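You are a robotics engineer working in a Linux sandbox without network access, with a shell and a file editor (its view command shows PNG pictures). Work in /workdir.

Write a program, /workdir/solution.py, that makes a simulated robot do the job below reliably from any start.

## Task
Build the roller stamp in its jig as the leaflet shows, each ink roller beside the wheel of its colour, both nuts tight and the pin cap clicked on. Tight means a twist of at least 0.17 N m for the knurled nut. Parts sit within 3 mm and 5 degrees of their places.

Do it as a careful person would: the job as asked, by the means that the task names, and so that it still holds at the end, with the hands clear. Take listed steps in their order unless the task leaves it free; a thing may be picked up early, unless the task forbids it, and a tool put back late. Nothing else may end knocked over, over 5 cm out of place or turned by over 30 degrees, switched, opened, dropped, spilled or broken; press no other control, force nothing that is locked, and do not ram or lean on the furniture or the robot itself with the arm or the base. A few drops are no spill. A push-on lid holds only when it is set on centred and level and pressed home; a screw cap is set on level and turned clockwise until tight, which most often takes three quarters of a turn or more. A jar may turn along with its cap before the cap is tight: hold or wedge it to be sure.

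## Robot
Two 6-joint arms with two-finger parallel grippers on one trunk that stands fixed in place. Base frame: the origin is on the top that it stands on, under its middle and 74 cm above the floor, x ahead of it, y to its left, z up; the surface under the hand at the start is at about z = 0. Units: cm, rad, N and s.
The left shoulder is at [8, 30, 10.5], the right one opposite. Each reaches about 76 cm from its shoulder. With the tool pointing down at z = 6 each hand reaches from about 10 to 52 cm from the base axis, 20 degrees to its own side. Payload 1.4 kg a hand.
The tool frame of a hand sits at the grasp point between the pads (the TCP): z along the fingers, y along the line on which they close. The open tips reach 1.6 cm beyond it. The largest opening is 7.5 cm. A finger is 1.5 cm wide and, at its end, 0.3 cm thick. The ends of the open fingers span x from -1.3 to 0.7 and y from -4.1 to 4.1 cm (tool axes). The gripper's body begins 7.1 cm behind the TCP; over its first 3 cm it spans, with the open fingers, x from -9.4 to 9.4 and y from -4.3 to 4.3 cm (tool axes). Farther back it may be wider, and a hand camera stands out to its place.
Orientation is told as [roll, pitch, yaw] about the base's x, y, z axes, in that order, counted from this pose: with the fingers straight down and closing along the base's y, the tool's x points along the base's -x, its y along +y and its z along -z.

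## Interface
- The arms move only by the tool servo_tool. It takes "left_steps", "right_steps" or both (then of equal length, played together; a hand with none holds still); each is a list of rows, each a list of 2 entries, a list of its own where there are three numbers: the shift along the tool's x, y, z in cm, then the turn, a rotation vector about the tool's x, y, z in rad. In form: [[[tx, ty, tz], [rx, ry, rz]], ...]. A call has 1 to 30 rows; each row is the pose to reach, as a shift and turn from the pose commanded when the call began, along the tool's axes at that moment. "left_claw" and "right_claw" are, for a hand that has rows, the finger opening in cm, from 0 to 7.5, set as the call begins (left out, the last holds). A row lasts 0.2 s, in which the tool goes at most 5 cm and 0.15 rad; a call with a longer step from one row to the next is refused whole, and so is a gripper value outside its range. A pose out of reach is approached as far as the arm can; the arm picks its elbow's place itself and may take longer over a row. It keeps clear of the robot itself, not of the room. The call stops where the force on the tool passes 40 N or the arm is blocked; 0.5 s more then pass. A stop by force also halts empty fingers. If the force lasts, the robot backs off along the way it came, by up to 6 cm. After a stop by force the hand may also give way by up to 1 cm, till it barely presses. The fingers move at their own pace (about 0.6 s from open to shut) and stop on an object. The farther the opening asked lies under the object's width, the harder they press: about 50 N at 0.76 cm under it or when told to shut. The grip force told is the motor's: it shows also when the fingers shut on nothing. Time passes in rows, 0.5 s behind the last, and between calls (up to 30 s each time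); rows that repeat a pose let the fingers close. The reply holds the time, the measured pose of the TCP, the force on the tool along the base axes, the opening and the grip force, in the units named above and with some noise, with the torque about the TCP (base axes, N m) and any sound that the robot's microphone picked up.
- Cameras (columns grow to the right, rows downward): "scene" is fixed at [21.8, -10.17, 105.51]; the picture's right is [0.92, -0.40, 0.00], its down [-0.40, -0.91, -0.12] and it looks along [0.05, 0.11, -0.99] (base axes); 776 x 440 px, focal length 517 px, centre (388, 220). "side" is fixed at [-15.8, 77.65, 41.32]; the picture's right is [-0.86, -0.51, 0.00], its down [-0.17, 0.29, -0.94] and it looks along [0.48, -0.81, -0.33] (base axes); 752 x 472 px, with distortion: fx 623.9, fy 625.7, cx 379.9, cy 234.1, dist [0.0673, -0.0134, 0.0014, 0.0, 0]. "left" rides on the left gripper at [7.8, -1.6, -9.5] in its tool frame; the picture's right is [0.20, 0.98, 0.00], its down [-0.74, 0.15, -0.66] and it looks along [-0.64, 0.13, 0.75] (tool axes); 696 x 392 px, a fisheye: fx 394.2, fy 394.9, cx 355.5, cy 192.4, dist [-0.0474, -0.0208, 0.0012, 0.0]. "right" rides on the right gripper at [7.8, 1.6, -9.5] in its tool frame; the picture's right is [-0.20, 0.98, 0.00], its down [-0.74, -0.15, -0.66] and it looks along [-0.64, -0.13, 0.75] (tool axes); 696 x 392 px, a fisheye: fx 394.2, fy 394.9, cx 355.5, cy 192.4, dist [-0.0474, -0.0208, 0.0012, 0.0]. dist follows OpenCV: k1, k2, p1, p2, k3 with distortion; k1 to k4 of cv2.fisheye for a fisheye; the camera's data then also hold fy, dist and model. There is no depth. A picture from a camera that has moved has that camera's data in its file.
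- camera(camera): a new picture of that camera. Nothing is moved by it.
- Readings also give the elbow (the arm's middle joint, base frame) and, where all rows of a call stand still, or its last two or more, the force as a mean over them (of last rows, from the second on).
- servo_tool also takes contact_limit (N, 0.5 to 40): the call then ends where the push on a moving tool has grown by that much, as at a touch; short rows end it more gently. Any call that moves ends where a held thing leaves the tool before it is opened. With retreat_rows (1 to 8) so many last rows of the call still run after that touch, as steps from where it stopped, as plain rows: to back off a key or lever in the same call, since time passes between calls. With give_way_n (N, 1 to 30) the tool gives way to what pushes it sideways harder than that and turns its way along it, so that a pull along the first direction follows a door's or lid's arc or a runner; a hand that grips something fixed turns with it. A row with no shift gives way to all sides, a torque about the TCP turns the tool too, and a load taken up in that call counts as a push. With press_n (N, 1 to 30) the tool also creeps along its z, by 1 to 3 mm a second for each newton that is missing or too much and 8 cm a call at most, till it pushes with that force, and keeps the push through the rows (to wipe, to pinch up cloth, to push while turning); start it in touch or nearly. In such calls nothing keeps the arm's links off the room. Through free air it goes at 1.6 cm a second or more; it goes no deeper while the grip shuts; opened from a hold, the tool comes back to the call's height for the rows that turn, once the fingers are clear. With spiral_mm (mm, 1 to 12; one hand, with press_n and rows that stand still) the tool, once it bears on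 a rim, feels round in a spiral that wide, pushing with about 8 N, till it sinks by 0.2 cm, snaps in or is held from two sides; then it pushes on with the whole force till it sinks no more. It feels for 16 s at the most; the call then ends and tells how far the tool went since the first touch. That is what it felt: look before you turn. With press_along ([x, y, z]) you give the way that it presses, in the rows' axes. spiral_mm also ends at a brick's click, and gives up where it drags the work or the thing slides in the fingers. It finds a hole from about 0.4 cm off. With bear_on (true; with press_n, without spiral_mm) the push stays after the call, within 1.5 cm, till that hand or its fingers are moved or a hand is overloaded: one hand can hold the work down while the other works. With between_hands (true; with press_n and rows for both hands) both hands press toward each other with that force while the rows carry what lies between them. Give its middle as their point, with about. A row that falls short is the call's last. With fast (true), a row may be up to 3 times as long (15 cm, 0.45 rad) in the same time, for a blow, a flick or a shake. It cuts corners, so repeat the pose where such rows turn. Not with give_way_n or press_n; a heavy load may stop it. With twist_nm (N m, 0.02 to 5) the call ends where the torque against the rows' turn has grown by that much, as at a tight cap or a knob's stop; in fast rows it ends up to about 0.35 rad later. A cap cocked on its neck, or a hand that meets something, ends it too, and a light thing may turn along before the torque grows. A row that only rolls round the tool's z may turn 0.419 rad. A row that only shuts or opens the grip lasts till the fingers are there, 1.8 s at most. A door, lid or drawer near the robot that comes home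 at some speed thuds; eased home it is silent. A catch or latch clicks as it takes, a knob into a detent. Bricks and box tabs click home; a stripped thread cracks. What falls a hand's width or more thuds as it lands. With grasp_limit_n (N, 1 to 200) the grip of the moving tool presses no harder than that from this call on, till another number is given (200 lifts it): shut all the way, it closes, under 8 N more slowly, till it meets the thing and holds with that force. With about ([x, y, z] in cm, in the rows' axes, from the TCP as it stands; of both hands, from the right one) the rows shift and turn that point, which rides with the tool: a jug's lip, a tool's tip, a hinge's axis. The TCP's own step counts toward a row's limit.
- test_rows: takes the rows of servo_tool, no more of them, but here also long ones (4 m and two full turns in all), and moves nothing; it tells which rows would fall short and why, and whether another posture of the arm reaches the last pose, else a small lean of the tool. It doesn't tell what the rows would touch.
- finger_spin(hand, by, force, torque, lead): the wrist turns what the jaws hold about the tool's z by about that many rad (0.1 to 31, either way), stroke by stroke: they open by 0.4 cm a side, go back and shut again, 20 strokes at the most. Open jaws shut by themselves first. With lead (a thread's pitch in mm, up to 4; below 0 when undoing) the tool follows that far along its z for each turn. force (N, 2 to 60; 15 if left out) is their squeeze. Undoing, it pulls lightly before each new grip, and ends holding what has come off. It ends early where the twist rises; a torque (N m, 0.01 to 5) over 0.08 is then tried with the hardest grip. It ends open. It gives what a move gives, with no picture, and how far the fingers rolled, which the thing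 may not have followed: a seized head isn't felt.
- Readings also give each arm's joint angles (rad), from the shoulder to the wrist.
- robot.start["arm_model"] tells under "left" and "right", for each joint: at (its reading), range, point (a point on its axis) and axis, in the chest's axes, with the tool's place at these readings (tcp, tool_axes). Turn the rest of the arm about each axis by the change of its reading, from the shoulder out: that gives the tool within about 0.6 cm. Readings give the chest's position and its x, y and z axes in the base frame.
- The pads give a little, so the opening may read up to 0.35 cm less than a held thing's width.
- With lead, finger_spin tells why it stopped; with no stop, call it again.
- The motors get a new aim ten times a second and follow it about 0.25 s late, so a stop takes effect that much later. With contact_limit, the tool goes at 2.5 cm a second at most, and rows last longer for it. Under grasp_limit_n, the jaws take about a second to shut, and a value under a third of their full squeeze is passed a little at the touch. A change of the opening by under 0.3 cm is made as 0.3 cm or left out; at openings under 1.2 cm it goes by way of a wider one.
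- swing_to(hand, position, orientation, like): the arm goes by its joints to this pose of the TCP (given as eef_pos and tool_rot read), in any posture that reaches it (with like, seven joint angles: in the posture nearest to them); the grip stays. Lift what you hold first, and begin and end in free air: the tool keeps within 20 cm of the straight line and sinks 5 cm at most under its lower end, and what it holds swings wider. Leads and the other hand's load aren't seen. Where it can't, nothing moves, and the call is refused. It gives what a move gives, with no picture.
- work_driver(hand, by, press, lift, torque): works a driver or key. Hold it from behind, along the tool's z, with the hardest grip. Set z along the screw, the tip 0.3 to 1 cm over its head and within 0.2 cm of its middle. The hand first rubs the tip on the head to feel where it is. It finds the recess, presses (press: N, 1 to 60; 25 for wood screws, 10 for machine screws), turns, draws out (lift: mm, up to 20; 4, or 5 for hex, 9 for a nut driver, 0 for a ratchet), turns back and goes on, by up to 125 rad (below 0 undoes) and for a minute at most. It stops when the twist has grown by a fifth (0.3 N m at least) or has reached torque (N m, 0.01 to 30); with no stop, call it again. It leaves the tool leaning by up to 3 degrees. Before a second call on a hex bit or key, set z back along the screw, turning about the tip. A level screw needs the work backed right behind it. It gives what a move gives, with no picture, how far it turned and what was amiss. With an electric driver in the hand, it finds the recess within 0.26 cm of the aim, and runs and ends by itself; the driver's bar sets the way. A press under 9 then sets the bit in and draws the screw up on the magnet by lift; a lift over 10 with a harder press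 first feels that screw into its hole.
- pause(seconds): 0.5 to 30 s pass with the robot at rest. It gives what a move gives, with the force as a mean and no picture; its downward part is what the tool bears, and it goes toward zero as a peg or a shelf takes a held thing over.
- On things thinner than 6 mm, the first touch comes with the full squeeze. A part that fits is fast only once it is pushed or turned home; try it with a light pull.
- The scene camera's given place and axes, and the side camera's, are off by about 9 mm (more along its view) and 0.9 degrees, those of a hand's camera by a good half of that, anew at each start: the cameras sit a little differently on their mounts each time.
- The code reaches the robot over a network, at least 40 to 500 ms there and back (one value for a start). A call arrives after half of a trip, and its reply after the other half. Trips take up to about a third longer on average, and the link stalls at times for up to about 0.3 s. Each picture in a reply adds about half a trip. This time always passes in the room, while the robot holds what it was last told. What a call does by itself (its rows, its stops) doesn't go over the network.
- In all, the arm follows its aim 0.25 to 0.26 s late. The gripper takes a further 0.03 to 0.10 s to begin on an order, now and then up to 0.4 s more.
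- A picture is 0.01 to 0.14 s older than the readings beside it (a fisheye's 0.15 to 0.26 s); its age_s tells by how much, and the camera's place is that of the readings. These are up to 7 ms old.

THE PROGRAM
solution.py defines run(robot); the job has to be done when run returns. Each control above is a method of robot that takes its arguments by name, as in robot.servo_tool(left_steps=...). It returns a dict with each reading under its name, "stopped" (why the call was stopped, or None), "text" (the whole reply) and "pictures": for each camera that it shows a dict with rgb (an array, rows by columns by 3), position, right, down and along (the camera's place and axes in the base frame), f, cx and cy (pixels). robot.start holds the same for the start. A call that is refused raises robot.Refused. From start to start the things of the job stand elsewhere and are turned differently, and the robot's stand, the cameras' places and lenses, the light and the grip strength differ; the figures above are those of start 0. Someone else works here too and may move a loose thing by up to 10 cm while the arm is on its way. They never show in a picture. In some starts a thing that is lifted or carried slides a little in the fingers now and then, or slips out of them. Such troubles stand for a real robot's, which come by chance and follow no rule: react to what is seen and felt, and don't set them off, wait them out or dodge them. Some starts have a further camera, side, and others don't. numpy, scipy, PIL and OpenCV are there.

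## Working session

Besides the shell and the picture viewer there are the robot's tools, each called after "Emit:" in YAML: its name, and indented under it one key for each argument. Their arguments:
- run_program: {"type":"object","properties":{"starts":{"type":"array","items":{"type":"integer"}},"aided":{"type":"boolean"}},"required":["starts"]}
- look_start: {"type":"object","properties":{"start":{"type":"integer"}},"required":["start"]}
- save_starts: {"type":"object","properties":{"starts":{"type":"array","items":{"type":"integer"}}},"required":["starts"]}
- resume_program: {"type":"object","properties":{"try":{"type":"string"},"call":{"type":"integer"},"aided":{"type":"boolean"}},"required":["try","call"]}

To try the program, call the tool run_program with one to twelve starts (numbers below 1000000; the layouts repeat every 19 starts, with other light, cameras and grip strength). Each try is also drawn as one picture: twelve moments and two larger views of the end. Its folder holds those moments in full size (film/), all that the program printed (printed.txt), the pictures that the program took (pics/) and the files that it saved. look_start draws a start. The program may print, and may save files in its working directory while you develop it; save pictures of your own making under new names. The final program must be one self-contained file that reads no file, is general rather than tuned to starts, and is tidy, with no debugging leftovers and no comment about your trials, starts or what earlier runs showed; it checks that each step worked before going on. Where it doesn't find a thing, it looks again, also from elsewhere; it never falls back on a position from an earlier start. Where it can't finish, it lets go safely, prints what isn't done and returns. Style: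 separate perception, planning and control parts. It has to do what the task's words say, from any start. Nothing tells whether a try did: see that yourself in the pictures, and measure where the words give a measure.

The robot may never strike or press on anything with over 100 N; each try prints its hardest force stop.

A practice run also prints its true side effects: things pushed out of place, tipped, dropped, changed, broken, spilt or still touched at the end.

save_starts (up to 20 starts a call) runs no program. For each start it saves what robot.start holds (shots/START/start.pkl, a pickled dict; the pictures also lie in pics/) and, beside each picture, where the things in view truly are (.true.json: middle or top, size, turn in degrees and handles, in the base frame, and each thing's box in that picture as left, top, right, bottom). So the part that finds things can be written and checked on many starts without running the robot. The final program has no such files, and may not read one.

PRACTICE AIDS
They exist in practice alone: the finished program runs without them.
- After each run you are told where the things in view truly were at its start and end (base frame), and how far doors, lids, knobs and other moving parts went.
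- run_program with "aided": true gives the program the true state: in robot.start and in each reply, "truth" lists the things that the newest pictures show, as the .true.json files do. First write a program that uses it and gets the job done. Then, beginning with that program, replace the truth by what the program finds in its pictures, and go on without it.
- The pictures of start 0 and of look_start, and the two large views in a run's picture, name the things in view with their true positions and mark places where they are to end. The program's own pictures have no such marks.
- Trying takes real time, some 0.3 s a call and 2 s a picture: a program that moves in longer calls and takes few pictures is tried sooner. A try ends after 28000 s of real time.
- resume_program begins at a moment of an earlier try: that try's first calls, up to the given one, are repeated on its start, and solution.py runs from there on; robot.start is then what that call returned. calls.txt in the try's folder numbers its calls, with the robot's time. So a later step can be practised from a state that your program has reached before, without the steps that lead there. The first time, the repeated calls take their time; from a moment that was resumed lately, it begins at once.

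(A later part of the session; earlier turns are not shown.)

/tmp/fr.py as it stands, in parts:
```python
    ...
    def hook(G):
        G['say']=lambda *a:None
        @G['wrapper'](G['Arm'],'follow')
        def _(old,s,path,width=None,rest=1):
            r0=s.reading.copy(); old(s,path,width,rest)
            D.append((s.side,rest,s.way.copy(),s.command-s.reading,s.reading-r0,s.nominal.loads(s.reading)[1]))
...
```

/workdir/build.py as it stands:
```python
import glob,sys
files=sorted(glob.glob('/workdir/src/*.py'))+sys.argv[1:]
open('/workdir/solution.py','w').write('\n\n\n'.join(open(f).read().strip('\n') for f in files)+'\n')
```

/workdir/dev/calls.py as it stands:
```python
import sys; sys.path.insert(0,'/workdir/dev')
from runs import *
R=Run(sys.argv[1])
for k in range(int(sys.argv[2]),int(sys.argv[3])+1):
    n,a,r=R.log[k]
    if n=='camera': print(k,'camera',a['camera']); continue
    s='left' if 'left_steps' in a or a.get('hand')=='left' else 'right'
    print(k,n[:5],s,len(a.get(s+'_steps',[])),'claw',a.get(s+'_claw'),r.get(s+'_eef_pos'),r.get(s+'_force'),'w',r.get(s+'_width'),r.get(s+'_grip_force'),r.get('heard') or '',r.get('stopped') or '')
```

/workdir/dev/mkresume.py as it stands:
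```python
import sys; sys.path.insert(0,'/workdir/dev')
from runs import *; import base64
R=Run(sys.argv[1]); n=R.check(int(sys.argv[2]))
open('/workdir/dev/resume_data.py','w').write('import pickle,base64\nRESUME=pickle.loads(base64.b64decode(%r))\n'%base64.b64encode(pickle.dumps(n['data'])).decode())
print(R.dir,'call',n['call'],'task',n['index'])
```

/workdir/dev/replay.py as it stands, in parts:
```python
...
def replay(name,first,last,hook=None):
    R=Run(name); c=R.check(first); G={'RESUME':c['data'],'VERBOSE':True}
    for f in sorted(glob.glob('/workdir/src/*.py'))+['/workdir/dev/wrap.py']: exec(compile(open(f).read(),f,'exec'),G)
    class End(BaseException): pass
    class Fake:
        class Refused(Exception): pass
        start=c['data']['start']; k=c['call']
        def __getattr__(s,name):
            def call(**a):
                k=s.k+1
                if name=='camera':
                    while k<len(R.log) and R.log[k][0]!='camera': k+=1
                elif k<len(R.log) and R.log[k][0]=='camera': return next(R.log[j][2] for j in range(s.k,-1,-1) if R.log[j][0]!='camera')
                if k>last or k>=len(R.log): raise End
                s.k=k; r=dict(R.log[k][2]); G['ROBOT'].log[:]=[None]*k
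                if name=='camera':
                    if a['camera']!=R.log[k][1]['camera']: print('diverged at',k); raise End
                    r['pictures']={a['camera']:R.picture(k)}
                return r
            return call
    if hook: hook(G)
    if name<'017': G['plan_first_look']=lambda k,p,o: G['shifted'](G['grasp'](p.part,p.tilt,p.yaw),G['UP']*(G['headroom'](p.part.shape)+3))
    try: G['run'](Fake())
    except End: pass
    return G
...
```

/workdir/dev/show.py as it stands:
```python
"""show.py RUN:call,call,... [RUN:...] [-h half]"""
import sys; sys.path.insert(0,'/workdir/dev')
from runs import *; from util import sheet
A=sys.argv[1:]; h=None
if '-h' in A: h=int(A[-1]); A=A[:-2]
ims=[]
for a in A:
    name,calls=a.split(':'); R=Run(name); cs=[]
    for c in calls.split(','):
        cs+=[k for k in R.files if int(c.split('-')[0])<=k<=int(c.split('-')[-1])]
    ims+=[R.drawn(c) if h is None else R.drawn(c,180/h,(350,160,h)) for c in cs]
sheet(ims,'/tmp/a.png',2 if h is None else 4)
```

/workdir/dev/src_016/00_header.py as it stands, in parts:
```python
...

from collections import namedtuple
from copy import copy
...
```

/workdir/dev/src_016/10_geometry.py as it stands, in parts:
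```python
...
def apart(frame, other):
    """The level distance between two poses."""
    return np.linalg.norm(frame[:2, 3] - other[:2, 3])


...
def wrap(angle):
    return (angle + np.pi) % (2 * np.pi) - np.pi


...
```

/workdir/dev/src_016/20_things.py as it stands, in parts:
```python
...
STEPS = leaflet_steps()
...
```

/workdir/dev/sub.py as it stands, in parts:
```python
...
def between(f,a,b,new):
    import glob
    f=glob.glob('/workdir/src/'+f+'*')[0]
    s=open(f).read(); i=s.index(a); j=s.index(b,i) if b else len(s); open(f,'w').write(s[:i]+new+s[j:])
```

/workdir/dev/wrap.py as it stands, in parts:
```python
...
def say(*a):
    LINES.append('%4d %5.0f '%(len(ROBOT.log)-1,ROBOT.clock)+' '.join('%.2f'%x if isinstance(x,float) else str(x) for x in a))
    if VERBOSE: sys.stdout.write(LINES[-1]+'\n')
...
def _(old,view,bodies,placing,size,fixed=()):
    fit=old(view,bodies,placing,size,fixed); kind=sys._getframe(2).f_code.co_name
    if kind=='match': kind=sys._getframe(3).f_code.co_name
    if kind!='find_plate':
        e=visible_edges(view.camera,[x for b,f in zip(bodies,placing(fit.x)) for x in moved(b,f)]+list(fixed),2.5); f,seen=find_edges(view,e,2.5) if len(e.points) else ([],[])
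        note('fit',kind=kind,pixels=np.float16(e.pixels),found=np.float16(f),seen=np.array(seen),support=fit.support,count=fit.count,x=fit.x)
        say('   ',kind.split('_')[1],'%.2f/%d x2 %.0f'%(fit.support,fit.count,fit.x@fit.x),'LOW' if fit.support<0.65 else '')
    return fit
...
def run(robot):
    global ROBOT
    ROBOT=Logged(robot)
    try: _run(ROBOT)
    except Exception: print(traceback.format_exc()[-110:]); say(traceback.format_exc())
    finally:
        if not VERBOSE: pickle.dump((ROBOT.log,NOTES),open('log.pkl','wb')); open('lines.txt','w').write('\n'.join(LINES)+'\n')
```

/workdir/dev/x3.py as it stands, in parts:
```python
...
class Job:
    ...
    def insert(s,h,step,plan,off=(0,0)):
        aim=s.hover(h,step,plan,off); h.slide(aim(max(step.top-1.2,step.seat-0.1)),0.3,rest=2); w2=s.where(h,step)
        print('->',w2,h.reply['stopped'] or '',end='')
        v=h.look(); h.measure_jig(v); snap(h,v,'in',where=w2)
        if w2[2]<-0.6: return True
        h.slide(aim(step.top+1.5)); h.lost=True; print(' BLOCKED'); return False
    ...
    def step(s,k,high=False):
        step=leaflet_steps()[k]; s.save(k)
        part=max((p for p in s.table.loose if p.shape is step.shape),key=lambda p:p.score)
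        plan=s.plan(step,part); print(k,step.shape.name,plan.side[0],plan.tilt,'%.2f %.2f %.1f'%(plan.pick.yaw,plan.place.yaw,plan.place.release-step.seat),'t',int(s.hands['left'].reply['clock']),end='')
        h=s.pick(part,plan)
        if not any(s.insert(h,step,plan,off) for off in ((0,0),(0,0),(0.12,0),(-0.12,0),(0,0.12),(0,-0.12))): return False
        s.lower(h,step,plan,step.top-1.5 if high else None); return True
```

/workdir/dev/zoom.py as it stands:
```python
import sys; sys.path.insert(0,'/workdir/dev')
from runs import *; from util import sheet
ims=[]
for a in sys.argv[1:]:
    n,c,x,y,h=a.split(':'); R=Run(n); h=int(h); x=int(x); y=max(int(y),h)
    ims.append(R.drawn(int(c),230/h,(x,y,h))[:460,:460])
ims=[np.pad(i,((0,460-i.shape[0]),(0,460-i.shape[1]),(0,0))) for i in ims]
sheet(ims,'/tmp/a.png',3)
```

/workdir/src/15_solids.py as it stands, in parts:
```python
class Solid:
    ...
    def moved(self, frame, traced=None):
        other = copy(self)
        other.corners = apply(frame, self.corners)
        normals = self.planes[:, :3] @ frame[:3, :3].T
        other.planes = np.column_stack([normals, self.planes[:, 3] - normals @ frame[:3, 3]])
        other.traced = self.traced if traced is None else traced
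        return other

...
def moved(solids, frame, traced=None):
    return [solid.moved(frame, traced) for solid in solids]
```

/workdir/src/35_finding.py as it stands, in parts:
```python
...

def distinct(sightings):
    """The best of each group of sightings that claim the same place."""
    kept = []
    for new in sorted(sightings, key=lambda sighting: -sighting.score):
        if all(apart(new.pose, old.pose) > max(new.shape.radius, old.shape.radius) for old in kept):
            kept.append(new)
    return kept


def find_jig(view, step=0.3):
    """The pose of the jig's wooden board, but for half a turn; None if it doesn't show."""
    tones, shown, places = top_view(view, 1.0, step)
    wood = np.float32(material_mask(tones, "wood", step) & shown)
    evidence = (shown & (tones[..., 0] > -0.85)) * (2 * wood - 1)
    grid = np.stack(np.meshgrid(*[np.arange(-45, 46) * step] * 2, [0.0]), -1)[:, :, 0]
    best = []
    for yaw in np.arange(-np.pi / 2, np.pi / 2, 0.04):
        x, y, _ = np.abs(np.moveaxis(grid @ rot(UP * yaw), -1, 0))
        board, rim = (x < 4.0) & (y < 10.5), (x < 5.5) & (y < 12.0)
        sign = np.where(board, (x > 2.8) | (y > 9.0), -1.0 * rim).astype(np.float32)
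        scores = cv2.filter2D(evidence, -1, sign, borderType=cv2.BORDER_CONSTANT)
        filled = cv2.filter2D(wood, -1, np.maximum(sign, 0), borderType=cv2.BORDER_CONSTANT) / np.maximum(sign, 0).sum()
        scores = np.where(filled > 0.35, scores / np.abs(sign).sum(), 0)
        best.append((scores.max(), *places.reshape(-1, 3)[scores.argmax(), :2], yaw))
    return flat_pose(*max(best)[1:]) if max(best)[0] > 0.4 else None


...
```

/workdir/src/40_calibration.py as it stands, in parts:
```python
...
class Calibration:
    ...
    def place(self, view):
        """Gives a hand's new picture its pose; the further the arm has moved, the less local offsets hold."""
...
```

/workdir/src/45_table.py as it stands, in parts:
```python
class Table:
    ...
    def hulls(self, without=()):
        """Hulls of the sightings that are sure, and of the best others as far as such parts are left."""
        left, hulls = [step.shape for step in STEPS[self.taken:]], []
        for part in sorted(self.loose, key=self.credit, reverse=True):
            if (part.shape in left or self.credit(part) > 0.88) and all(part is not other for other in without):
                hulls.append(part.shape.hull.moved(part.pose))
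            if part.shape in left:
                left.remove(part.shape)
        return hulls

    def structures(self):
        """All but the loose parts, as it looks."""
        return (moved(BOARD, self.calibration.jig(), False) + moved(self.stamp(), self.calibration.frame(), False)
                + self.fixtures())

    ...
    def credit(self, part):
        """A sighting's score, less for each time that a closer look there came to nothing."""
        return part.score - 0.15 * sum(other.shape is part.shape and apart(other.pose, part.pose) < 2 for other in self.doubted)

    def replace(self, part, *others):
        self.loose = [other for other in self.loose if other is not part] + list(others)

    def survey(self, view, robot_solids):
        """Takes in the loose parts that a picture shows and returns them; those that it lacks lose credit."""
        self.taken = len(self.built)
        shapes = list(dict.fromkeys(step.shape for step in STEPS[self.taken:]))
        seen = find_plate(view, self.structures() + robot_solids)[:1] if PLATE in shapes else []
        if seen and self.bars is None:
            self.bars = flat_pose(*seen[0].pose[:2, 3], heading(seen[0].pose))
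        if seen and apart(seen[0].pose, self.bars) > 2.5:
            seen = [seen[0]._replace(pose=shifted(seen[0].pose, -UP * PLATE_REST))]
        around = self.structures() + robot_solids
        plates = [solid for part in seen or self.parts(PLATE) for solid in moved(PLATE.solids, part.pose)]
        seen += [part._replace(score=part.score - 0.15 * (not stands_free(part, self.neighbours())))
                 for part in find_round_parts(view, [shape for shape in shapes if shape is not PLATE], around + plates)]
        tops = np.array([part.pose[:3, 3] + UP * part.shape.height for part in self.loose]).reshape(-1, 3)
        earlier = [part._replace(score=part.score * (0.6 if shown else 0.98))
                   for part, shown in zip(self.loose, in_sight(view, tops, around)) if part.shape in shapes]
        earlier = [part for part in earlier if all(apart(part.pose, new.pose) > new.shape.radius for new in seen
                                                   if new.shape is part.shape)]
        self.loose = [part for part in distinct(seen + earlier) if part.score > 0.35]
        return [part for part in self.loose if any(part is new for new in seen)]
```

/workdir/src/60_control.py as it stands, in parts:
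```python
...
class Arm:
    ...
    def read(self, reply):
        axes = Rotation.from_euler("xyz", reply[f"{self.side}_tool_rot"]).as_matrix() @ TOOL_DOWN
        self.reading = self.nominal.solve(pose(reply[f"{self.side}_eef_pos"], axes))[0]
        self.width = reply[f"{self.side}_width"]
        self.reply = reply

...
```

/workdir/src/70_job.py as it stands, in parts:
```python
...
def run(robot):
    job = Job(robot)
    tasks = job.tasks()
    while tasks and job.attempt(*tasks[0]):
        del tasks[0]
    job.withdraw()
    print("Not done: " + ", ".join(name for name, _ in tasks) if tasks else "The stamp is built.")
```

View /tmp/a.png

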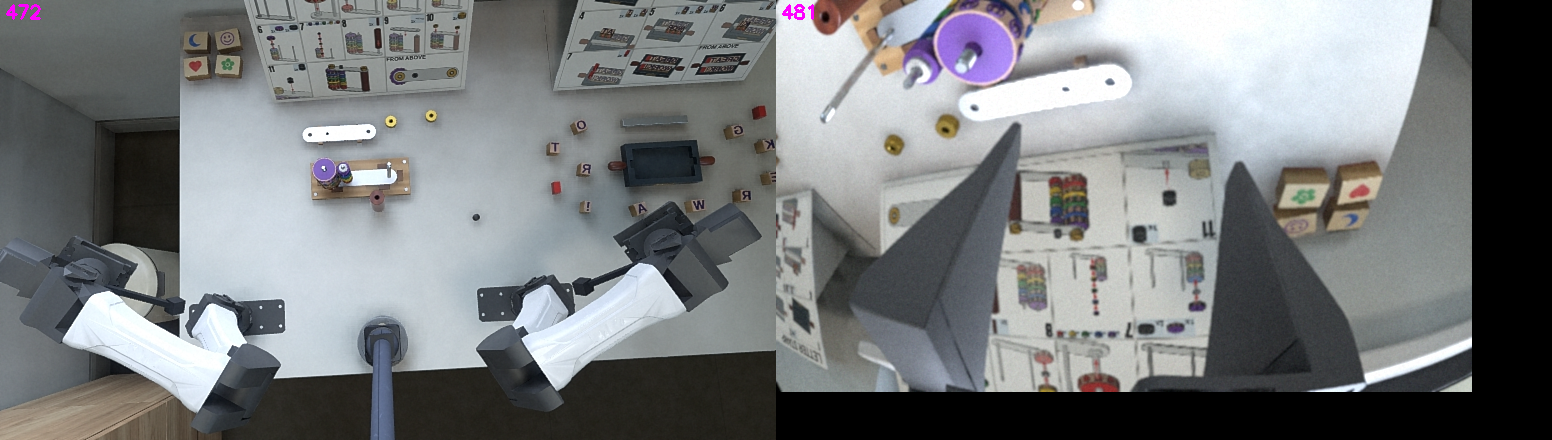

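```bash
cd /workdir && python - <<'E'
import sys; sys.path.insert(0,'dev'); from sub import *
between('35','def distinct','def find_jig','''def rivals(one, other):
    """Whether two sightings are too near each other to be two things."""
    if one.shape is other.shape:
        return apart(one.pose, other.pose) < max(1.7 * one.shape.radius, 0.55 * one.shape.height)
    return apart(one.pose, other.pose) < max(one.shape.radius, other.shape.radius)


def distinct(sightings):
    """The best of each group of sightings that claim the same place."""
    kept = []
    for new in sorted(sightings, key=lambda sighting: -sighting.score):
        if not any(rivals(new, old) for old in kept):
            kept.append(new)
    return kept


''')
sub('45','''        earlier = [part for part in earlier if all(apart(part.pose, new.pose) > new.shape.radius for new in seen
                                                   if new.shape is part.shape)]
''','''        earlier = [part for part in earlier if not any(rivals(part, new) for new in seen if new.shape is part.shape)]
''')
between('45','        left, hulls = [step','    def structures','''        left, hulls = Counter(step.shape for step in STEPS[self.taken:]), []
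        left.subtract(part.shape for part in without)
        for part in sorted(self.loose, key=self.credit, reverse=True):
            if all(part is not other for other in without) and (left[part.shape] > 0 or self.credit(part) > 0.9):
                hulls.append(part.shape.hull.moved(part.pose))
                left[part.shape] -= 1
        return hulls

''')
sub('00','import namedtuple','import Counter, namedtuple')
s=open('dev/wrap.py').read()
s=s.replace("    if kind=='match'","    if kind=='attempt': kind='fit_load'\n    if kind=='match'").replace("say(traceback.format_exc())","say(traceback.format_exc()[-600:])")
open('dev/wrap.py','w').write(s)
E
(for a in "016_start1 486 501" "016_start6 476 491"; do echo $a; python dev/replay.py $a 2>&1 | grep -vE "slide|hover|NEW|near|land" | cut -c1-130; done > /tmp/p1.txt &
for a in "016_start18 463 466" "016_start11 545 601" ; do echo $a; python dev/replay.py $a 2>&1 | grep -vE "slide|hover|NEW|near|land" | cut -c1-130; done > /tmp/p2.txt; wait); cat /tmp/p1.txt /tmp/p2.txt; python dev/mkresume.py 016_start3 538; python build.py dev/resume_data.py dev/wrap.py
```

```text
016_start1 486 501
   0     0 == 15 mounting the grip
 486  1038 take grip right tilt 0.32 yaw 1.05 [27.72  0.2 ] score 0.91 cost 1.69
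 489  1047     part 0.64/149 x2 7 LOW
 492  1051     part 0.54/199 x2 0 LOW
 498  1062     load 0.72/307 x2 1 
 498  1062     held shift [ 0.13 -0.03 -0.01] turn [-0.    0.01  0.  ] w 2.82
 500  1071 !! mounting the grip: something holds up the right hand
 500  1071 set_down [27.81  0.04]
 502  1071 !! while withdrawing: something holds up the right hand
 502  1071 set_down [27.81  0.04]
 504  1071 !! while withdrawing: something holds up the right hand
 504  1071 set_down [27.81  0.04]
 506  1071 !! while withdrawing: something holds up the right hand
 506  1071 == 15 mounting the grip
 511  1071 !! mounting the grip: something holds up the left hand
 511  1071 set_down [27.81  0.04]
 513  1071 !! while withdrawing: something holds up the right hand
 513  1071 set_down [27.81  0.04]
 515  1071 !! while withdrawing: something holds up the right hand
 515  1071 set_down [27.81  0.04]
 517  1071 !! while withdrawing: something holds up the right hand
 517  1071 == 15 mounting the grip
 523  1071 !! mounting the grip: something holds up the left hand
 523  1071 set_down [27.81  0.04]
 525  1071 !! while withdrawing: something holds up the right hand
 525  1071 set_down [27.81  0.04]
 527  1071 !! while withdrawing: something holds up the right hand
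 527  1071 set_down [27.81  0.04]
 529  1071 !! while withdrawing: something holds up the right hand
 529  1071 == 15 mounting the grip
 535  1071 !! mounting the grip: something holds up the left hand
 535  1071 set_down [27.81  0.04]
 537  1071 !! while withdrawing: something holds up the right hand
 537  1071 set_down [27.81  0.04]
 539  1071 !! while withdrawing: something holds up the right hand
 539  1071 set_down [27.81  0.04]
 541  1071 !! while withdrawing: something holds up the right hand
 541  1071 == 15 mounting the grip
 547  1071 !! mounting the grip: something holds up the left hand
 547  1071 set_down [27.81  0.04]
 549  1071 !! while withdrawing: something holds up the right hand
 549  1071 set_down [27.81  0.04]
 551  1071 !! while withdrawing: something holds up the right hand
 551  1071 set_down [27.81  0.04]
 553  1071 !! while withdrawing: something holds up the right hand
 553  1071 == 15 mounting the grip
 559  1071 !! mounting the grip: something holds up the left hand
 559  1071 set_down [27.81  0.04]
 561  1071 !! while withdrawing: something holds up the right hand
 561  1071 set_down [27.81  0.04]
 563  1071 !! while withdrawing: something holds up the right hand
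 563  1071 set_down [27.81  0.04]
 565  1071 !! while withdrawing: something holds up the right hand
 565  1071 == 15 mounting the grip
 571  1071 !! mounting the grip: something holds up the left hand
 571  1071 set_down [27.81  0.04]
 573  1071 !! while withdrawing: something holds up the right hand
 573  1071 set_down [27.81  0.04]
 575  1071 !! while withdrawing: something holds up the right hand
 575  1071 set_down [27.81  0.04]
 577  1071 !! while withdrawing: something holds up the right hand
 577  1071 == 15 mounting the grip
 583  1071 !! mounting the grip: something holds up the left hand
 583  1071 set_down [27.81  0.04]
 585  1071 !! while withdrawing: something holds up the right hand
 585  1071 set_down [27.81  0.04]
 587  1071 !! while withdrawing: something holds up the right hand
 587  1071 set_down [27.81  0.04]
 589  1071 !! while withdrawing: something holds up the right hand
 589  1071 set_down [27.81  0.04]
 591  1071 !! while withdrawing: something holds up the right hand
 591  1071 set_down [27.81  0.04]
 593  1071 !! while withdrawing: something holds up the right hand
 593  1071 set_down [27.81  0.04]
 595  1071 !! while withdrawing: something holds up the right hand
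 595  1071 !! Not done: mounting the grip, mounting the side plate, mounting the nut, tightening the nut, mounting the nut, tighte
016_start6 476 491
   0     0 == 15 mounting the grip
 476  1041 take grip right tilt 0.32 yaw 0.52 [26.36 -5.23] score 0.89 cost 1.65
 479  1048     part 0.65/158 x2 9 
 482  1053     part 0.76/212 x2 1 
 488  1064     load 0.71/277 x2 0 
 488  1064     held shift [ 0.02 -0.01 -0.06] turn [ 0.    0.01 -0.  ] w 2.85
 491  1072 !! mounting the grip: something holds up the right hand
 491  1072 set_down [26.26 -4.99]
 493  1072 !! while withdrawing: something holds up the right hand
 493  1072 set_down [26.26 -4.99]
 495  1072 !! while withdrawing: something holds up the right hand
 495  1072 set_down [26.26 -4.99]
 497  1072 !! while withdrawing: something holds up the right hand
 497  1072 == 15 mounting the grip
 501  1072 !! mounting the grip: something holds up the left hand
 501  1072 set_down [26.26 -4.99]
 504  1072 !! while withdrawing: something holds up the right hand
 504  1072 set_down [26.26 -4.99]
 506  1072 !! while withdrawing: something holds up the right hand
 506  1072 set_down [26.26 -4.99]
 508  1072 !! while withdrawing: something holds up the right hand
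 508  1072 == 15 mounting the grip
 513  1072 !! mounting the grip: something holds up the left hand
 513  1072 set_down [26.26 -4.99]
 516  1072 !! while withdrawing: something holds up the right hand
 516  1072 set_down [26.26 -4.99]
 518  1072 !! while withdrawing: something holds up the right hand
 518  1072 set_down [26.26 -4.99]
 520  1072 !! while withdrawing: something holds up the right hand
 520  1072 == 15 mounting the grip
 525  1072 !! mounting the grip: something holds up the left hand
 525  1072 set_down [26.26 -4.99]
 528  1072 !! while withdrawing: something holds up the right hand
 528  1072 set_down [26.26 -4.99]
 530  1072 !! while withdrawing: something holds up the right hand
 530  1072 set_down [26.26 -4.99]
 532  1072 !! while withdrawing: something holds up the right hand
 532  1072 == 15 mounting the grip
 537  1072 !! mounting the grip: something holds up the left hand
 537  1072 set_down [26.26 -4.99]
 540  1072 !! while withdrawing: something holds up the right hand
 540  1072 set_down [26.26 -4.99]
 542  1072 !! while withdrawing: something holds up the right hand
 542  1072 set_down [26.26 -4.99]
 544  1072 !! while withdrawing: something holds up the right hand
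 544  1072 == 15 mounting the grip
 549  1072 !! mounting the grip: something holds up the left hand
 549  1072 set_down [26.26 -4.99]
 552  1072 !! while withdrawing: something holds up the right hand
 552  1072 set_down [26.26 -4.99]
 554  1072 !! while withdrawing: something holds up the right hand
 554  1072 set_down [26.26 -4.99]
 556  1072 !! while withdrawing: something holds up the right hand
 556  1072 == 15 mounting the grip
 561  1072 !! mounting the grip: something holds up the left hand
 561  1072 set_down [26.26 -4.99]
 564  1072 !! while withdrawing: something holds up the right hand
 564  1072 set_down [26.26 -4.99]
 566  1072 !! while withdrawing: something holds up the right hand
 566  1072 set_down [26.26 -4.99]
 568  1072 !! while withdrawing: something holds up the right hand
 568  1072 == 15 mounting the grip
 573  1072 !! mounting the grip: something holds up the left hand
 573  1072 set_down [26.26 -4.99]
 576  1072 !! while withdrawing: something holds up the right hand
 576  1072 set_down [26.26 -4.99]
 578  1072 !! while withdrawing: something holds up the right hand
 578  1072 set_down [26.26 -4.99]
 580  1072 !! while withdrawing: something holds up the right hand
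 580  1072 set_down [26.26 -4.99]
 582  1072 !! while withdrawing: something holds up the right hand
 582  1072 set_down [26.26 -4.99]
 584  1072 !! while withdrawing: something holds up the right hand
 584  1072 set_down [26.26 -4.99]
 586  1072 !! while withdrawing: something holds up the right hand
 586  1072 !! Not done: mounting the grip, mounting the side plate, mounting the nut, tightening the nut, mounting the nut, tighte
016_start18 463 466
   0     0 == 15 mounting the grip
 463   883 take grip left tilt 0.60 yaw -0.35 [56.77  5.73] score 0.83 cost 3.47
 466   892     part 0.61/166 x2 0 LOW
 466   892 !! mounting the grip: there is no room to take the grip
016_start11 545 601
   0     0 == 15 mounting the grip
 575  1274 take grip right tilt 0.45 yaw 0.35 [ 29.6 -19.4] score 0.87 cost 2.12
 578  1281     part 0.87/149 x2 3 
 581  1286     part 0.86/195 x2 0 
 587  1297     load 0.31/215 x2 2 LOW
 587  1297     load 0.74/223 x2 7 
 587  1297     load 0.74/221 x2 20 
 587  1297     load 0.53/201 x2 2 LOW
 587  1297     load 0.53/197 x2 1 LOW
 587  1297     load 0.49/192 x2 4 LOW
 587  1297     load 0.41/180 x2 4 LOW
 587  1297     held shift [-0.03 -0.01 -1.26] turn [ 0.    0.12 -0.  ] w 2.76
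 589  1306 !! mounting the grip: something holds up the right hand
 589  1306 set_down [ 29.83 -19.35]
 591  1306 !! while withdrawing: something holds up the right hand
 591  1306 set_down [ 29.83 -19.35]
 593  1306 !! while withdrawing: something holds up the right hand
 593  1306 set_down [ 29.83 -19.35]
 595  1306 !! while withdrawing: something holds up the right hand
 595  1306 == 15 mounting the grip
 600  1306 !! mounting the grip: something holds up the left hand
 600  1306 set_down [ 29.83 -19.35]
 602  1306 !! while withdrawing: something holds up the right hand
 602  1306 set_down [ 29.83 -19.35]
 604  1306 !! while withdrawing: something holds up the right hand
 604  1306 set_down [ 29.83 -19.35]
 606  1306 !! while withdrawing: something holds up the right hand
 606  1306 == 15 mounting the grip
 612  1306 !! mounting the grip: something holds up the left hand
 612  1306 set_down [ 29.83 -19.35]
 614  1306 !! while withdrawing: something holds up the right hand
 614  1306 set_down [ 29.83 -19.35]
 616  1306 !! while withdrawing: something holds up the right hand
 616  1306 set_down [ 29.83 -19.35]
 618  1306 !! while withdrawing: something holds up the right hand
 618  1306 == 15 mounting the grip
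 624  1306 !! mounting the grip: something holds up the left hand
 624  1306 set_down [ 29.83 -19.35]
 626  1306 !! while withdrawing: something holds up the right hand
 626  1306 set_down [ 29.83 -19.35]
 628  1306 !! while withdrawing: something holds up the right hand
 628  1306 set_down [ 29.83 -19.35]
 630  1306 !! while withdrawing: something holds up the right hand
 630  1306 == 15 mounting the grip
 636  1306 !! mounting the grip: something holds up the left hand
 636  1306 set_down [ 29.83 -19.35]
 638  1306 !! while withdrawing: something holds up the right hand
 638  1306 set_down [ 29.83 -19.35]
 640  1306 !! while withdrawing: something holds up the right hand
 640  1306 set_down [ 29.83 -19.35]
 642  1306 !! while withdrawing: something holds up the right hand
 642  1306 == 15 mounting the grip
 648  1306 !! mounting the grip: something holds up the left hand
 648  1306 set_down [ 29.83 -19.35]
 650  1306 !! while withdrawing: something holds up the right hand
 650  1306 set_down [ 29.83 -19.35]
 652  1306 !! while withdrawing: something holds up the right hand
 652  1306 set_down [ 29.83 -19.35]
 654  1306 !! while withdrawing: something holds up the right hand
 654  1306 == 15 mounting the grip
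 660  1306 !! mounting the grip: something holds up the left hand
 660  1306 set_down [ 29.83 -19.35]
 662  1306 !! while withdrawing: something holds up the right hand
 662  1306 set_down [ 29.83 -19.35]
 664  1306 !! while withdrawing: something holds up the right hand
 664  1306 set_down [ 29.83 -19.35]
 666  1306 !! while withdrawing: something holds up the right hand
 666  1306 == 15 mounting the grip
 672  1306 !! mounting the grip: something holds up the left hand
 672  1306 set_down [ 29.83 -19.35]
 674  1306 !! while withdrawing: something holds up the right hand
 674  1306 set_down [ 29.83 -19.35]
 676  1306 !! while withdrawing: something holds up the right hand
 676  1306 set_down [ 29.83 -19.35]
 678  1306 !! while withdrawing: something holds up the right hand
 678  1306 set_down [ 29.83 -19.35]
 680  1306 !! while withdrawing: something holds up the right hand
 680  1306 set_down [ 29.83 -19.35]
 682  1306 !! while withdrawing: something holds up the right hand
 682  1306 set_down [ 29.83 -19.35]
 684  1306 !! while withdrawing: something holds up the right hand
 684  1306 !! Not done: mounting the grip, mounting the side plate, mounting the nut, tightening the nut, mounting the nut, tighte
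/workdir/runs/016_start3 call 538 task 18
```

Emit:
resume_program:
  try: "runs/016_start3"
  call: 538

```text
start 3: the program ran to its end; ended at 1369 s after 176 calls; force stops 0; side effects: none; picture: runs/020_start3/film.png
truly, at the start (base frame, cm): red picture wheel middle [23.1, 6.8, 0.6], turned -33.0 degrees; red ink roller middle [20.7, -20.5, 1.0], turned -92.0 degrees; yellow picture wheel middle [43.9, 19.2, 0.6], turned -94.0 degrees; spacer ring middle [22.3, -6.0, 0.4], turned 150.0 degrees; yellow ink roller middle [29.9, -24.9, 1.0], turned 25.0 degrees; green picture wheel middle [12.3, 15.4, 0.6], turned 171.0 degrees; spacer ring middle [22.5, 21.5, 0.4], turned -90.0 degrees; green ink roller middle [35.4, -13.9, 1.0], turned -109.0 degrees; blue picture wheel middle [40.0, 27.1, 0.6], turned 19.0 degrees; spacer ring middle [31.6, 34.8, 0.4], turned -103.0 degrees; blue ink roller middle [16.1, -3.9, 1.0], turned -53.0 degrees; purple picture wheel middle [31.6, 25.8, 0.6], turned -112.0 degrees; spacer ring middle [38.9, -26.0, 0.4], turned 164.0 degrees; purple ink roller middle [26.2, -1.7, 1.0], turned 81.0 degrees; wooden grip middle [26.8, -18.9, 4.8], turned 143.0 degrees; side plate middle [44.0, 7.0, 1.3], turned -90.0 degrees
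truly, at the end (base frame, cm): red picture wheel middle [34.1, 9.3, 2.5], turned -56.0 degrees; red ink roller middle [34.1, 5.7, 2.5], turned 7.0 degrees; yellow picture wheel middle [34.1, 9.3, 4.4], turned 153.0 degrees; spacer ring middle [34.1, 9.3, 3.5], turned 149.0 degrees; yellow ink roller middle [34.1, 5.7, 4.4], turned 27.0 degrees; green picture wheel middle [34.1, 9.3, 6.3], turned 140.0 degrees; green ink roller middle [34.1, 5.7, 6.3], turned -108.0 degrees; blue picture wheel middle [34.1, 9.4, 8.2], turned -53.0 degrees; spacer ring middle [34.1, 9.3, 9.1], turned -148.0 degrees; blue ink roller middle [34.0, 5.6, 8.2], turned -75.0 degrees; purple picture wheel middle [34.1, 9.4, 10.1], turned 176.0 degrees; spacer ring middle [34.1, 9.4, 7.2], turned -162.0 degrees; purple ink roller middle [34.0, 5.7, 10.1], turned 78.0 degrees; wooden grip middle [34.0, -3.2, 6.4], turned 152.0 degrees; side plate middle [34.0, 3.1, 11.2], turned -90.0 degrees; knurled nut middle [34.1, 9.3, 12.2], turned 57.0 degrees
139 tightening the nut: the stamp does not show as it should
144 tightening the nut: the stamp does not show as it should
149 tightening the nut: the stamp does not show as it should
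154 tightening the nut: the stamp does not show as it should
159 tightening the nut: the stamp does not show as it should
164 tightening the nut: the stamp does not show as it should
169 tightening the nut: the stamp does not show as it should
174 tightening the nut: the stamp does not show as it should
176 Not done: tightening the nut, mounting the pin cap, clicking on the pin cap
```

```bash
cd /workdir && python - <<'E'
s=open('dev/replay.py').read()
s=s.replace("    if hook: hook(G)\n","    if hook: hook(G)\n    def stop(*a): G['say']('!!',*a); raise End\n    G['print']=stop\n")
open('dev/replay.py','w').write(s)
E
grep -v NEW runs/020_start3/lines.txt | cut -c1-120 | awk '/nudge/{printf "%s ",$4; next}{print}' | head -42; python dev/show.py 020_start3:1-10,115-140
```

```text
   0     0 == 18 tightening the nut
   4   984     jig 0.60/367 x2 2 LOW
   4   984     height 0.67
   7   989     slide straddle err [0.   0.06 0.03] z 13.62
0.07 0.07 0.08 0.12 0.11 0.10 0.09 0.08 0.10 0.08 0.08 0.13 0.10 0.09 0.11 0.22 0.26 0.23 0.28 0.31 0.32 0.34 0.31 0.37 0.40  107  1210 == 19 mounting the nut
 110  1216 take nut right tilt 0.32 yaw 0.35 [ 42.79 -18.37] score 0.93 cost 5.09
 113  1223     near nut(42.5,-18.6)93
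 113  1223     part 0.75/104 x2 0 
 116  1226     part 0.67/117 x2 0 
 119  1231     slide take err [0.14 0.06 0.23] z 2.20
 122  1235     slide take err [0.23 0.06 0.1 ] z 5.08
 123  1235     load 0.69/91 x2 1 
 123  1235     held shift [ 0.09 -0.01  0.05] turn [ 0. -0. -0.] w 2.33
 126  1241     load 0.70/104 x2 0 
 126  1241     held shift [-0. -0. -0.] turn [-0. -0. -0.] w 2.33
 126  1241     jig 0.53/361 x2 3 LOW
 128  1244     hover [0.06 0.   0.46] beside (0, 0, 0) release 0.00
 129  1246     slide thread err [-0.02 -0.09  0.29] z 14.31
 133  1255     slide mount err [-0.02  0.07 -0.01] z 15.61
 134  1255     jig 0.46/276 x2 6 LOW
 135  1256     presence 0.22
 135  1256 == 20 tightening the nut
 139  1267     jig 0.42/515 x2 2 LOW
 139  1267 !! tightening the nut: the stamp does not show as it should
 141  1274 == 20 tightening the nut
 144  1280     jig 0.38/495 x2 2 LOW
 144  1280 !! tightening the nut: the stamp does not show as it should
 146  1287 == 20 tightening the nut
 149  1294     jig 0.47/504 x2 5 LOW
 149  1294 !! tightening the nut: the stamp does not show as it should
 151  1301 == 20 tightening the nut
 154  1308     jig 0.47/507 x2 4 LOW
 154  1308 !! tightening the nut: the stamp does not show as it should
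 156  1315 == 20 tightening the nut
 159  1322     jig 0.46/518 x2 5 LOW
 159  1322 !! tightening the nut: the stamp does not show as it should
 161  1328 == 20 tightening the nut
 164  1335     jig 0.42/504 x2 2 LOW
 164  1335 !! tightening the nut: the stamp does not show as it should
 166  1342 == 20 tightening the nut
 169  1349     jig 0.43/503 x2 4 LOW
 169  1349 !! tightening the nut: the stamp does not show as it should
```

View /tmp/a.png

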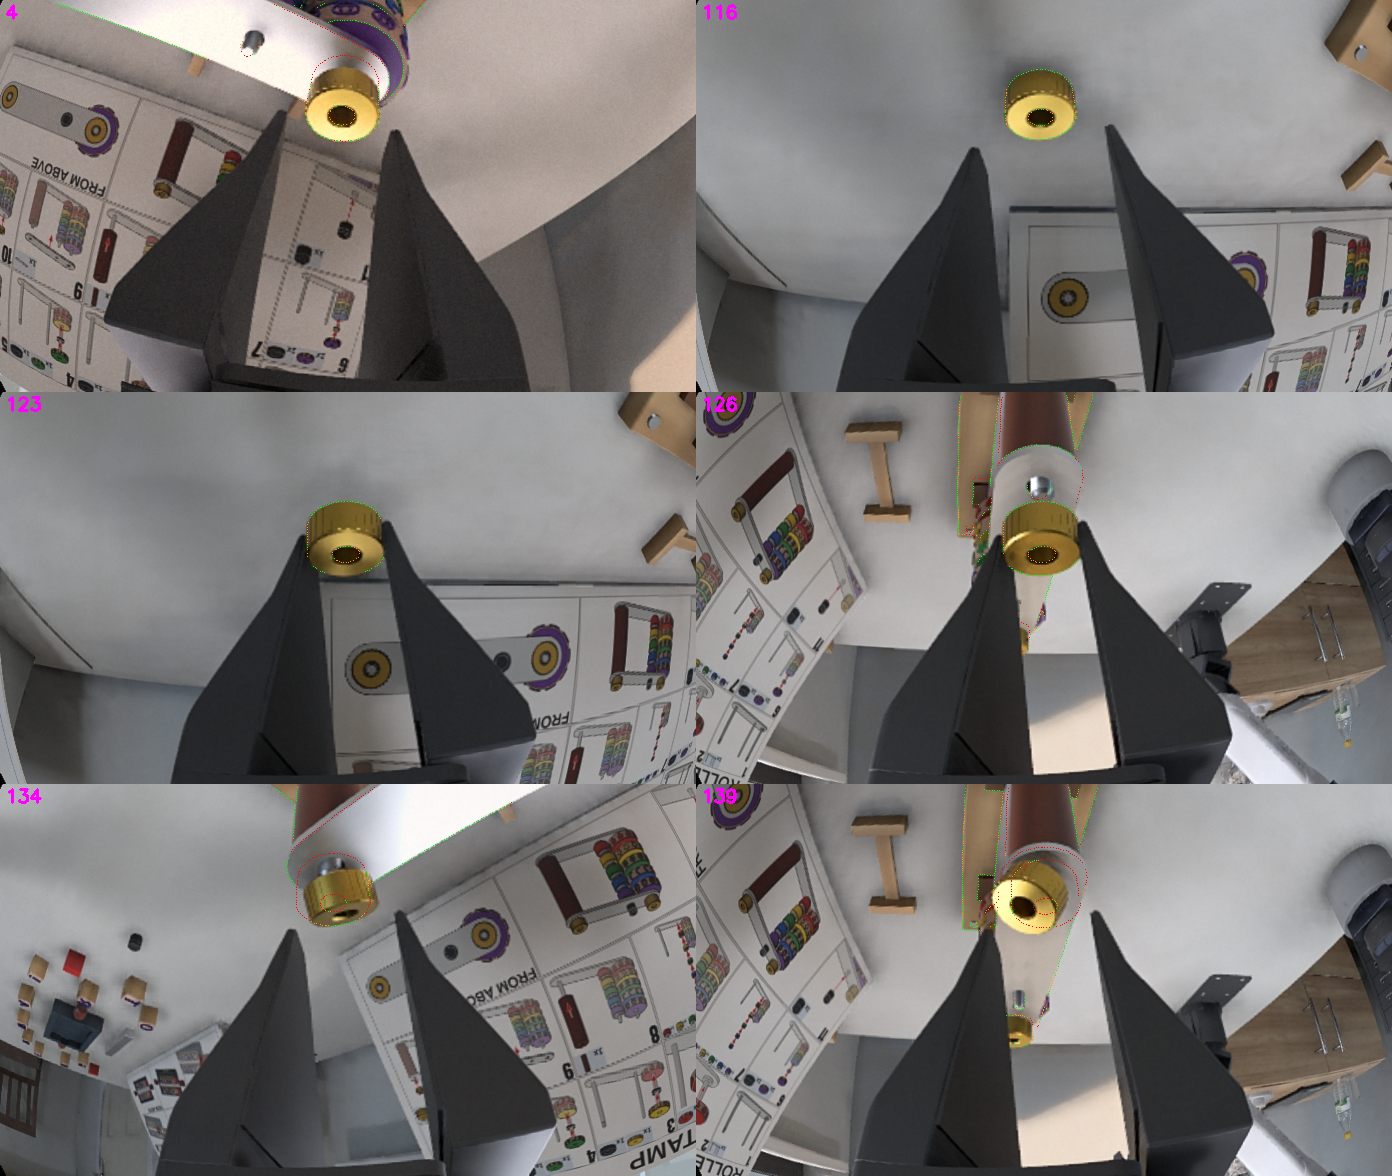

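```bash
cd /workdir && python dev/zoom.py 020_start3:126:345:100:75 020_start3:139:345:100:75 020_start3:134:335:100:75; python dev/calls.py 020_start3 124 134; python dev/calls.py 016_start3 529 537
```

```text
124 servo right 19 claw None [33.96, -2.06, 16.49] [-0.2, -0.3, 1.3] w 2.33 52.9  
125 servo right 4 claw None [33.8, -1.87, 16.21] [5.4, 3.9, 3.4] w 2.33 53.0  
126 camera right
127 servo right 2 claw None [34.41, -2.34, 15.7] [-0.2, 0.1, 2.1] w 2.33 52.5  
128 servo right 4 claw None [33.97, -1.94, 15.35] [6.1, 3.3, 3.1] w 2.33 53.1  
129 servo right 6 claw None [33.92, -2.0, 14.88] [5.6, 2.7, 4.4] w 2.33 52.9  
130 servo right 1 claw 0.0 [33.92, -2.0, 14.89] [5.7, 3.2, 4.0] w 2.39 12.9  
131 servo right 23 claw None [33.43, -2.2, 14.57] [-3.7, -4.6, -1.7] w 2.39 13.1  
132 servo right 1 claw 3.2 [33.44, -2.16, 14.46] [-3.7, -5.5, -2.8] w 3.19 0.1  
133 servo right 3 claw None [33.42, -2.11, 15.95] [-3.5, -6.6, -3.9] w 3.19 0.1  
134 camera right
529 servo left 4 claw None [34.22, 9.37, 14.8] [5.5, -4.2, 2.7] w 2.33 53.2  
530 servo left 2 claw None [34.56, 9.58, 15.23] [-4.3, 4.0, -3.6] w 2.33 53.4  
531 servo left 4 claw None [34.25, 9.23, 14.9] [5.3, -4.5, 2.3] w 2.33 52.6  
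532 servo left 6 claw None [34.33, 9.38, 14.42] [3.0, -6.1, 3.2] w 2.29 53.2  
533 servo left 1 claw 0.0 [34.34, 9.35, 14.42] [1.9, -4.0, 2.1] w 2.36 12.6  
534 servo left 22 claw None [34.53, 10.35, 13.83] [-6.7, 2.3, -2.7] w 2.33 12.2  
535 servo left 1 claw 3.2 [34.56, 10.37, 13.82] [-4.5, 0.5, -1.5] w 3.25 0.1  
536 servo left 3 claw None [34.79, 10.39, 15.37] [-6.3, 1.6, -3.8] w 3.25 0.1  
537 camera left
```

View /tmp/a.png

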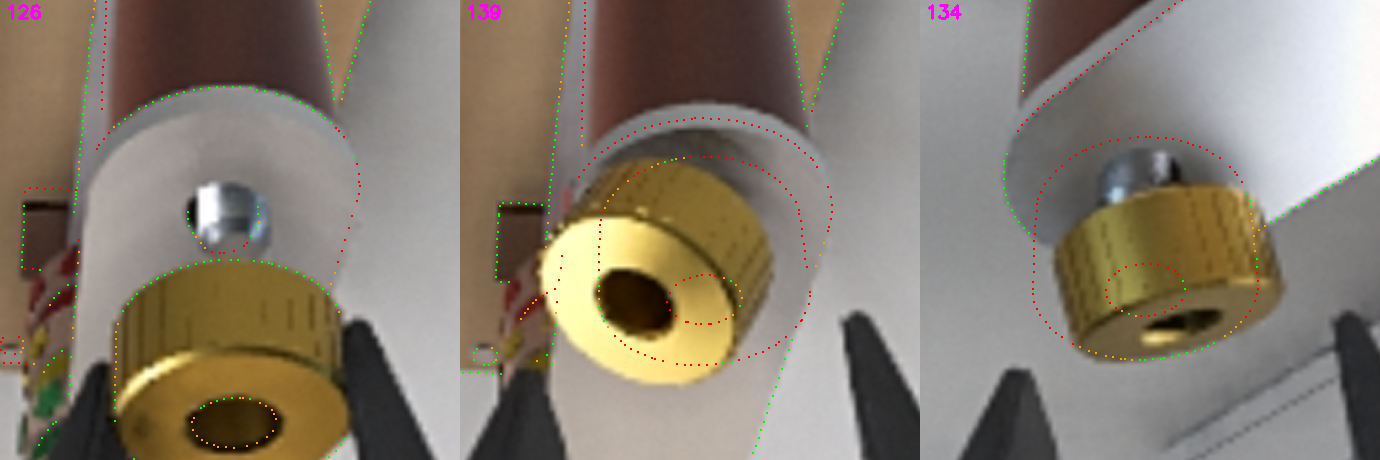

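```bash
cd /workdir && cat dev/nutlib.py | cut -c1-220 | head -50; for s in 1 3 6 14 18; do sed -n '/== 17/,/== 18/p' runs/016_start$s/lines.txt | grep -E "hover|thread|jig" | cut -c1-70 | tr -s ' ' | tr '\n' ';'; echo; done; python - <<'E'
import subprocess,re
a=[]
for s in (1,3,6,14,18):
    L=open(f'/workdir/runs/016_start{s}/lines.txt').read(); t=L[L.index('== 17'):L.index('== 18')]; c=re.findall(r'(\d+) +\d+ +jig',t)
    a+=[f'016_start{s}:{c[-2]}:345:90:75',f'016_start{s}:{c[-1]}:345:90:75']
subprocess.run(['python','dev/zoom.py']+a[:2]+a[4:])
E
```

```text
def sound(r):
    return [l for l in r['text'].split('\n') if not l.startswith(('left','right','clock','chest'))]
def state(job,h,step):
    r=h.reply; return '%s F%s T%s lag6 %.3f w %.2f g %.0f %s %s'%(job.where(h,step),np.array(r[h.side+'_force']).round(0),np.array(r[h.side+'_torque']),(h.command-h.reading)[5],h.width,r[h.side+'_grip_force'],r['stopped'
def yaw_range(job,h,step,tilt):
    tools=np.array([job.cal.jig@pose((0,step.y,0))@hold(step.shape,tilt,y) for y in YAWS])
    room,gaps=column_room(h.kinematics,tools,[step.top+0.5,step.seat],hand_spheres(h.side,3.2),job.table.obstacles())
    ok=(room.min(1)>0.06)&(gaps.min(1)>0.1); return YAWS[ok].min(),YAWS[ok].max()
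 563 1189 jig 0.35/237 x2 2 LOW; 566 1193 jig 0.36/235 x2 3 LOW; 568 1196 hover [ 0.06 -0. 0.39] beside (0, 0, 0) release 0.00; 569 1198 slide thread err [-0.09 -0.01 0.25] z 14.94; 574 1207 jig 0.58/434 x2 4 LOW;
 524 954 jig 0.55/189 x2 2 LOW; 527 957 jig 0.57/180 x2 2 LOW; 531 962 hover [-0.04 -0.02 0.39] beside (0, 0, 0) release 0.00; 532 964 slide thread err [-0.04 -0.04 0.24] z 14.10; 537 973 jig 0.59/444 x2 2 LOW;
 560 1201 jig 0.67/350 x2 1 ; 566 1210 hover [0.08 0.04 0.44] beside (0, 0, 0) release 0.00; 567 1212 slide thread err [-0.1 0.17 0.22] z 14.04; 572 1222 jig 0.63/597 x2 4 LOW;
 544 1117 jig 0.64/139 x2 4 LOW; 550 1127 hover [-0.1 0.19 0.11] beside (0, 0, 0) release 0.00; 551 1128 slide thread err [-0.13 0.18 0.38] z 14.33; 556 1137 jig 0.61/648 x2 6 LOW;
 670 1260 jig 0.62/578 x2 6 LOW; 674 1266 hover [-0.01 -0.03 0.35] beside (0, 0, 0) release 0.00; 675 1268 slide thread err [-0.01 -0.02 0.32] z 14.40; 681 1280 jig 0.66/602 x2 3 ;
```

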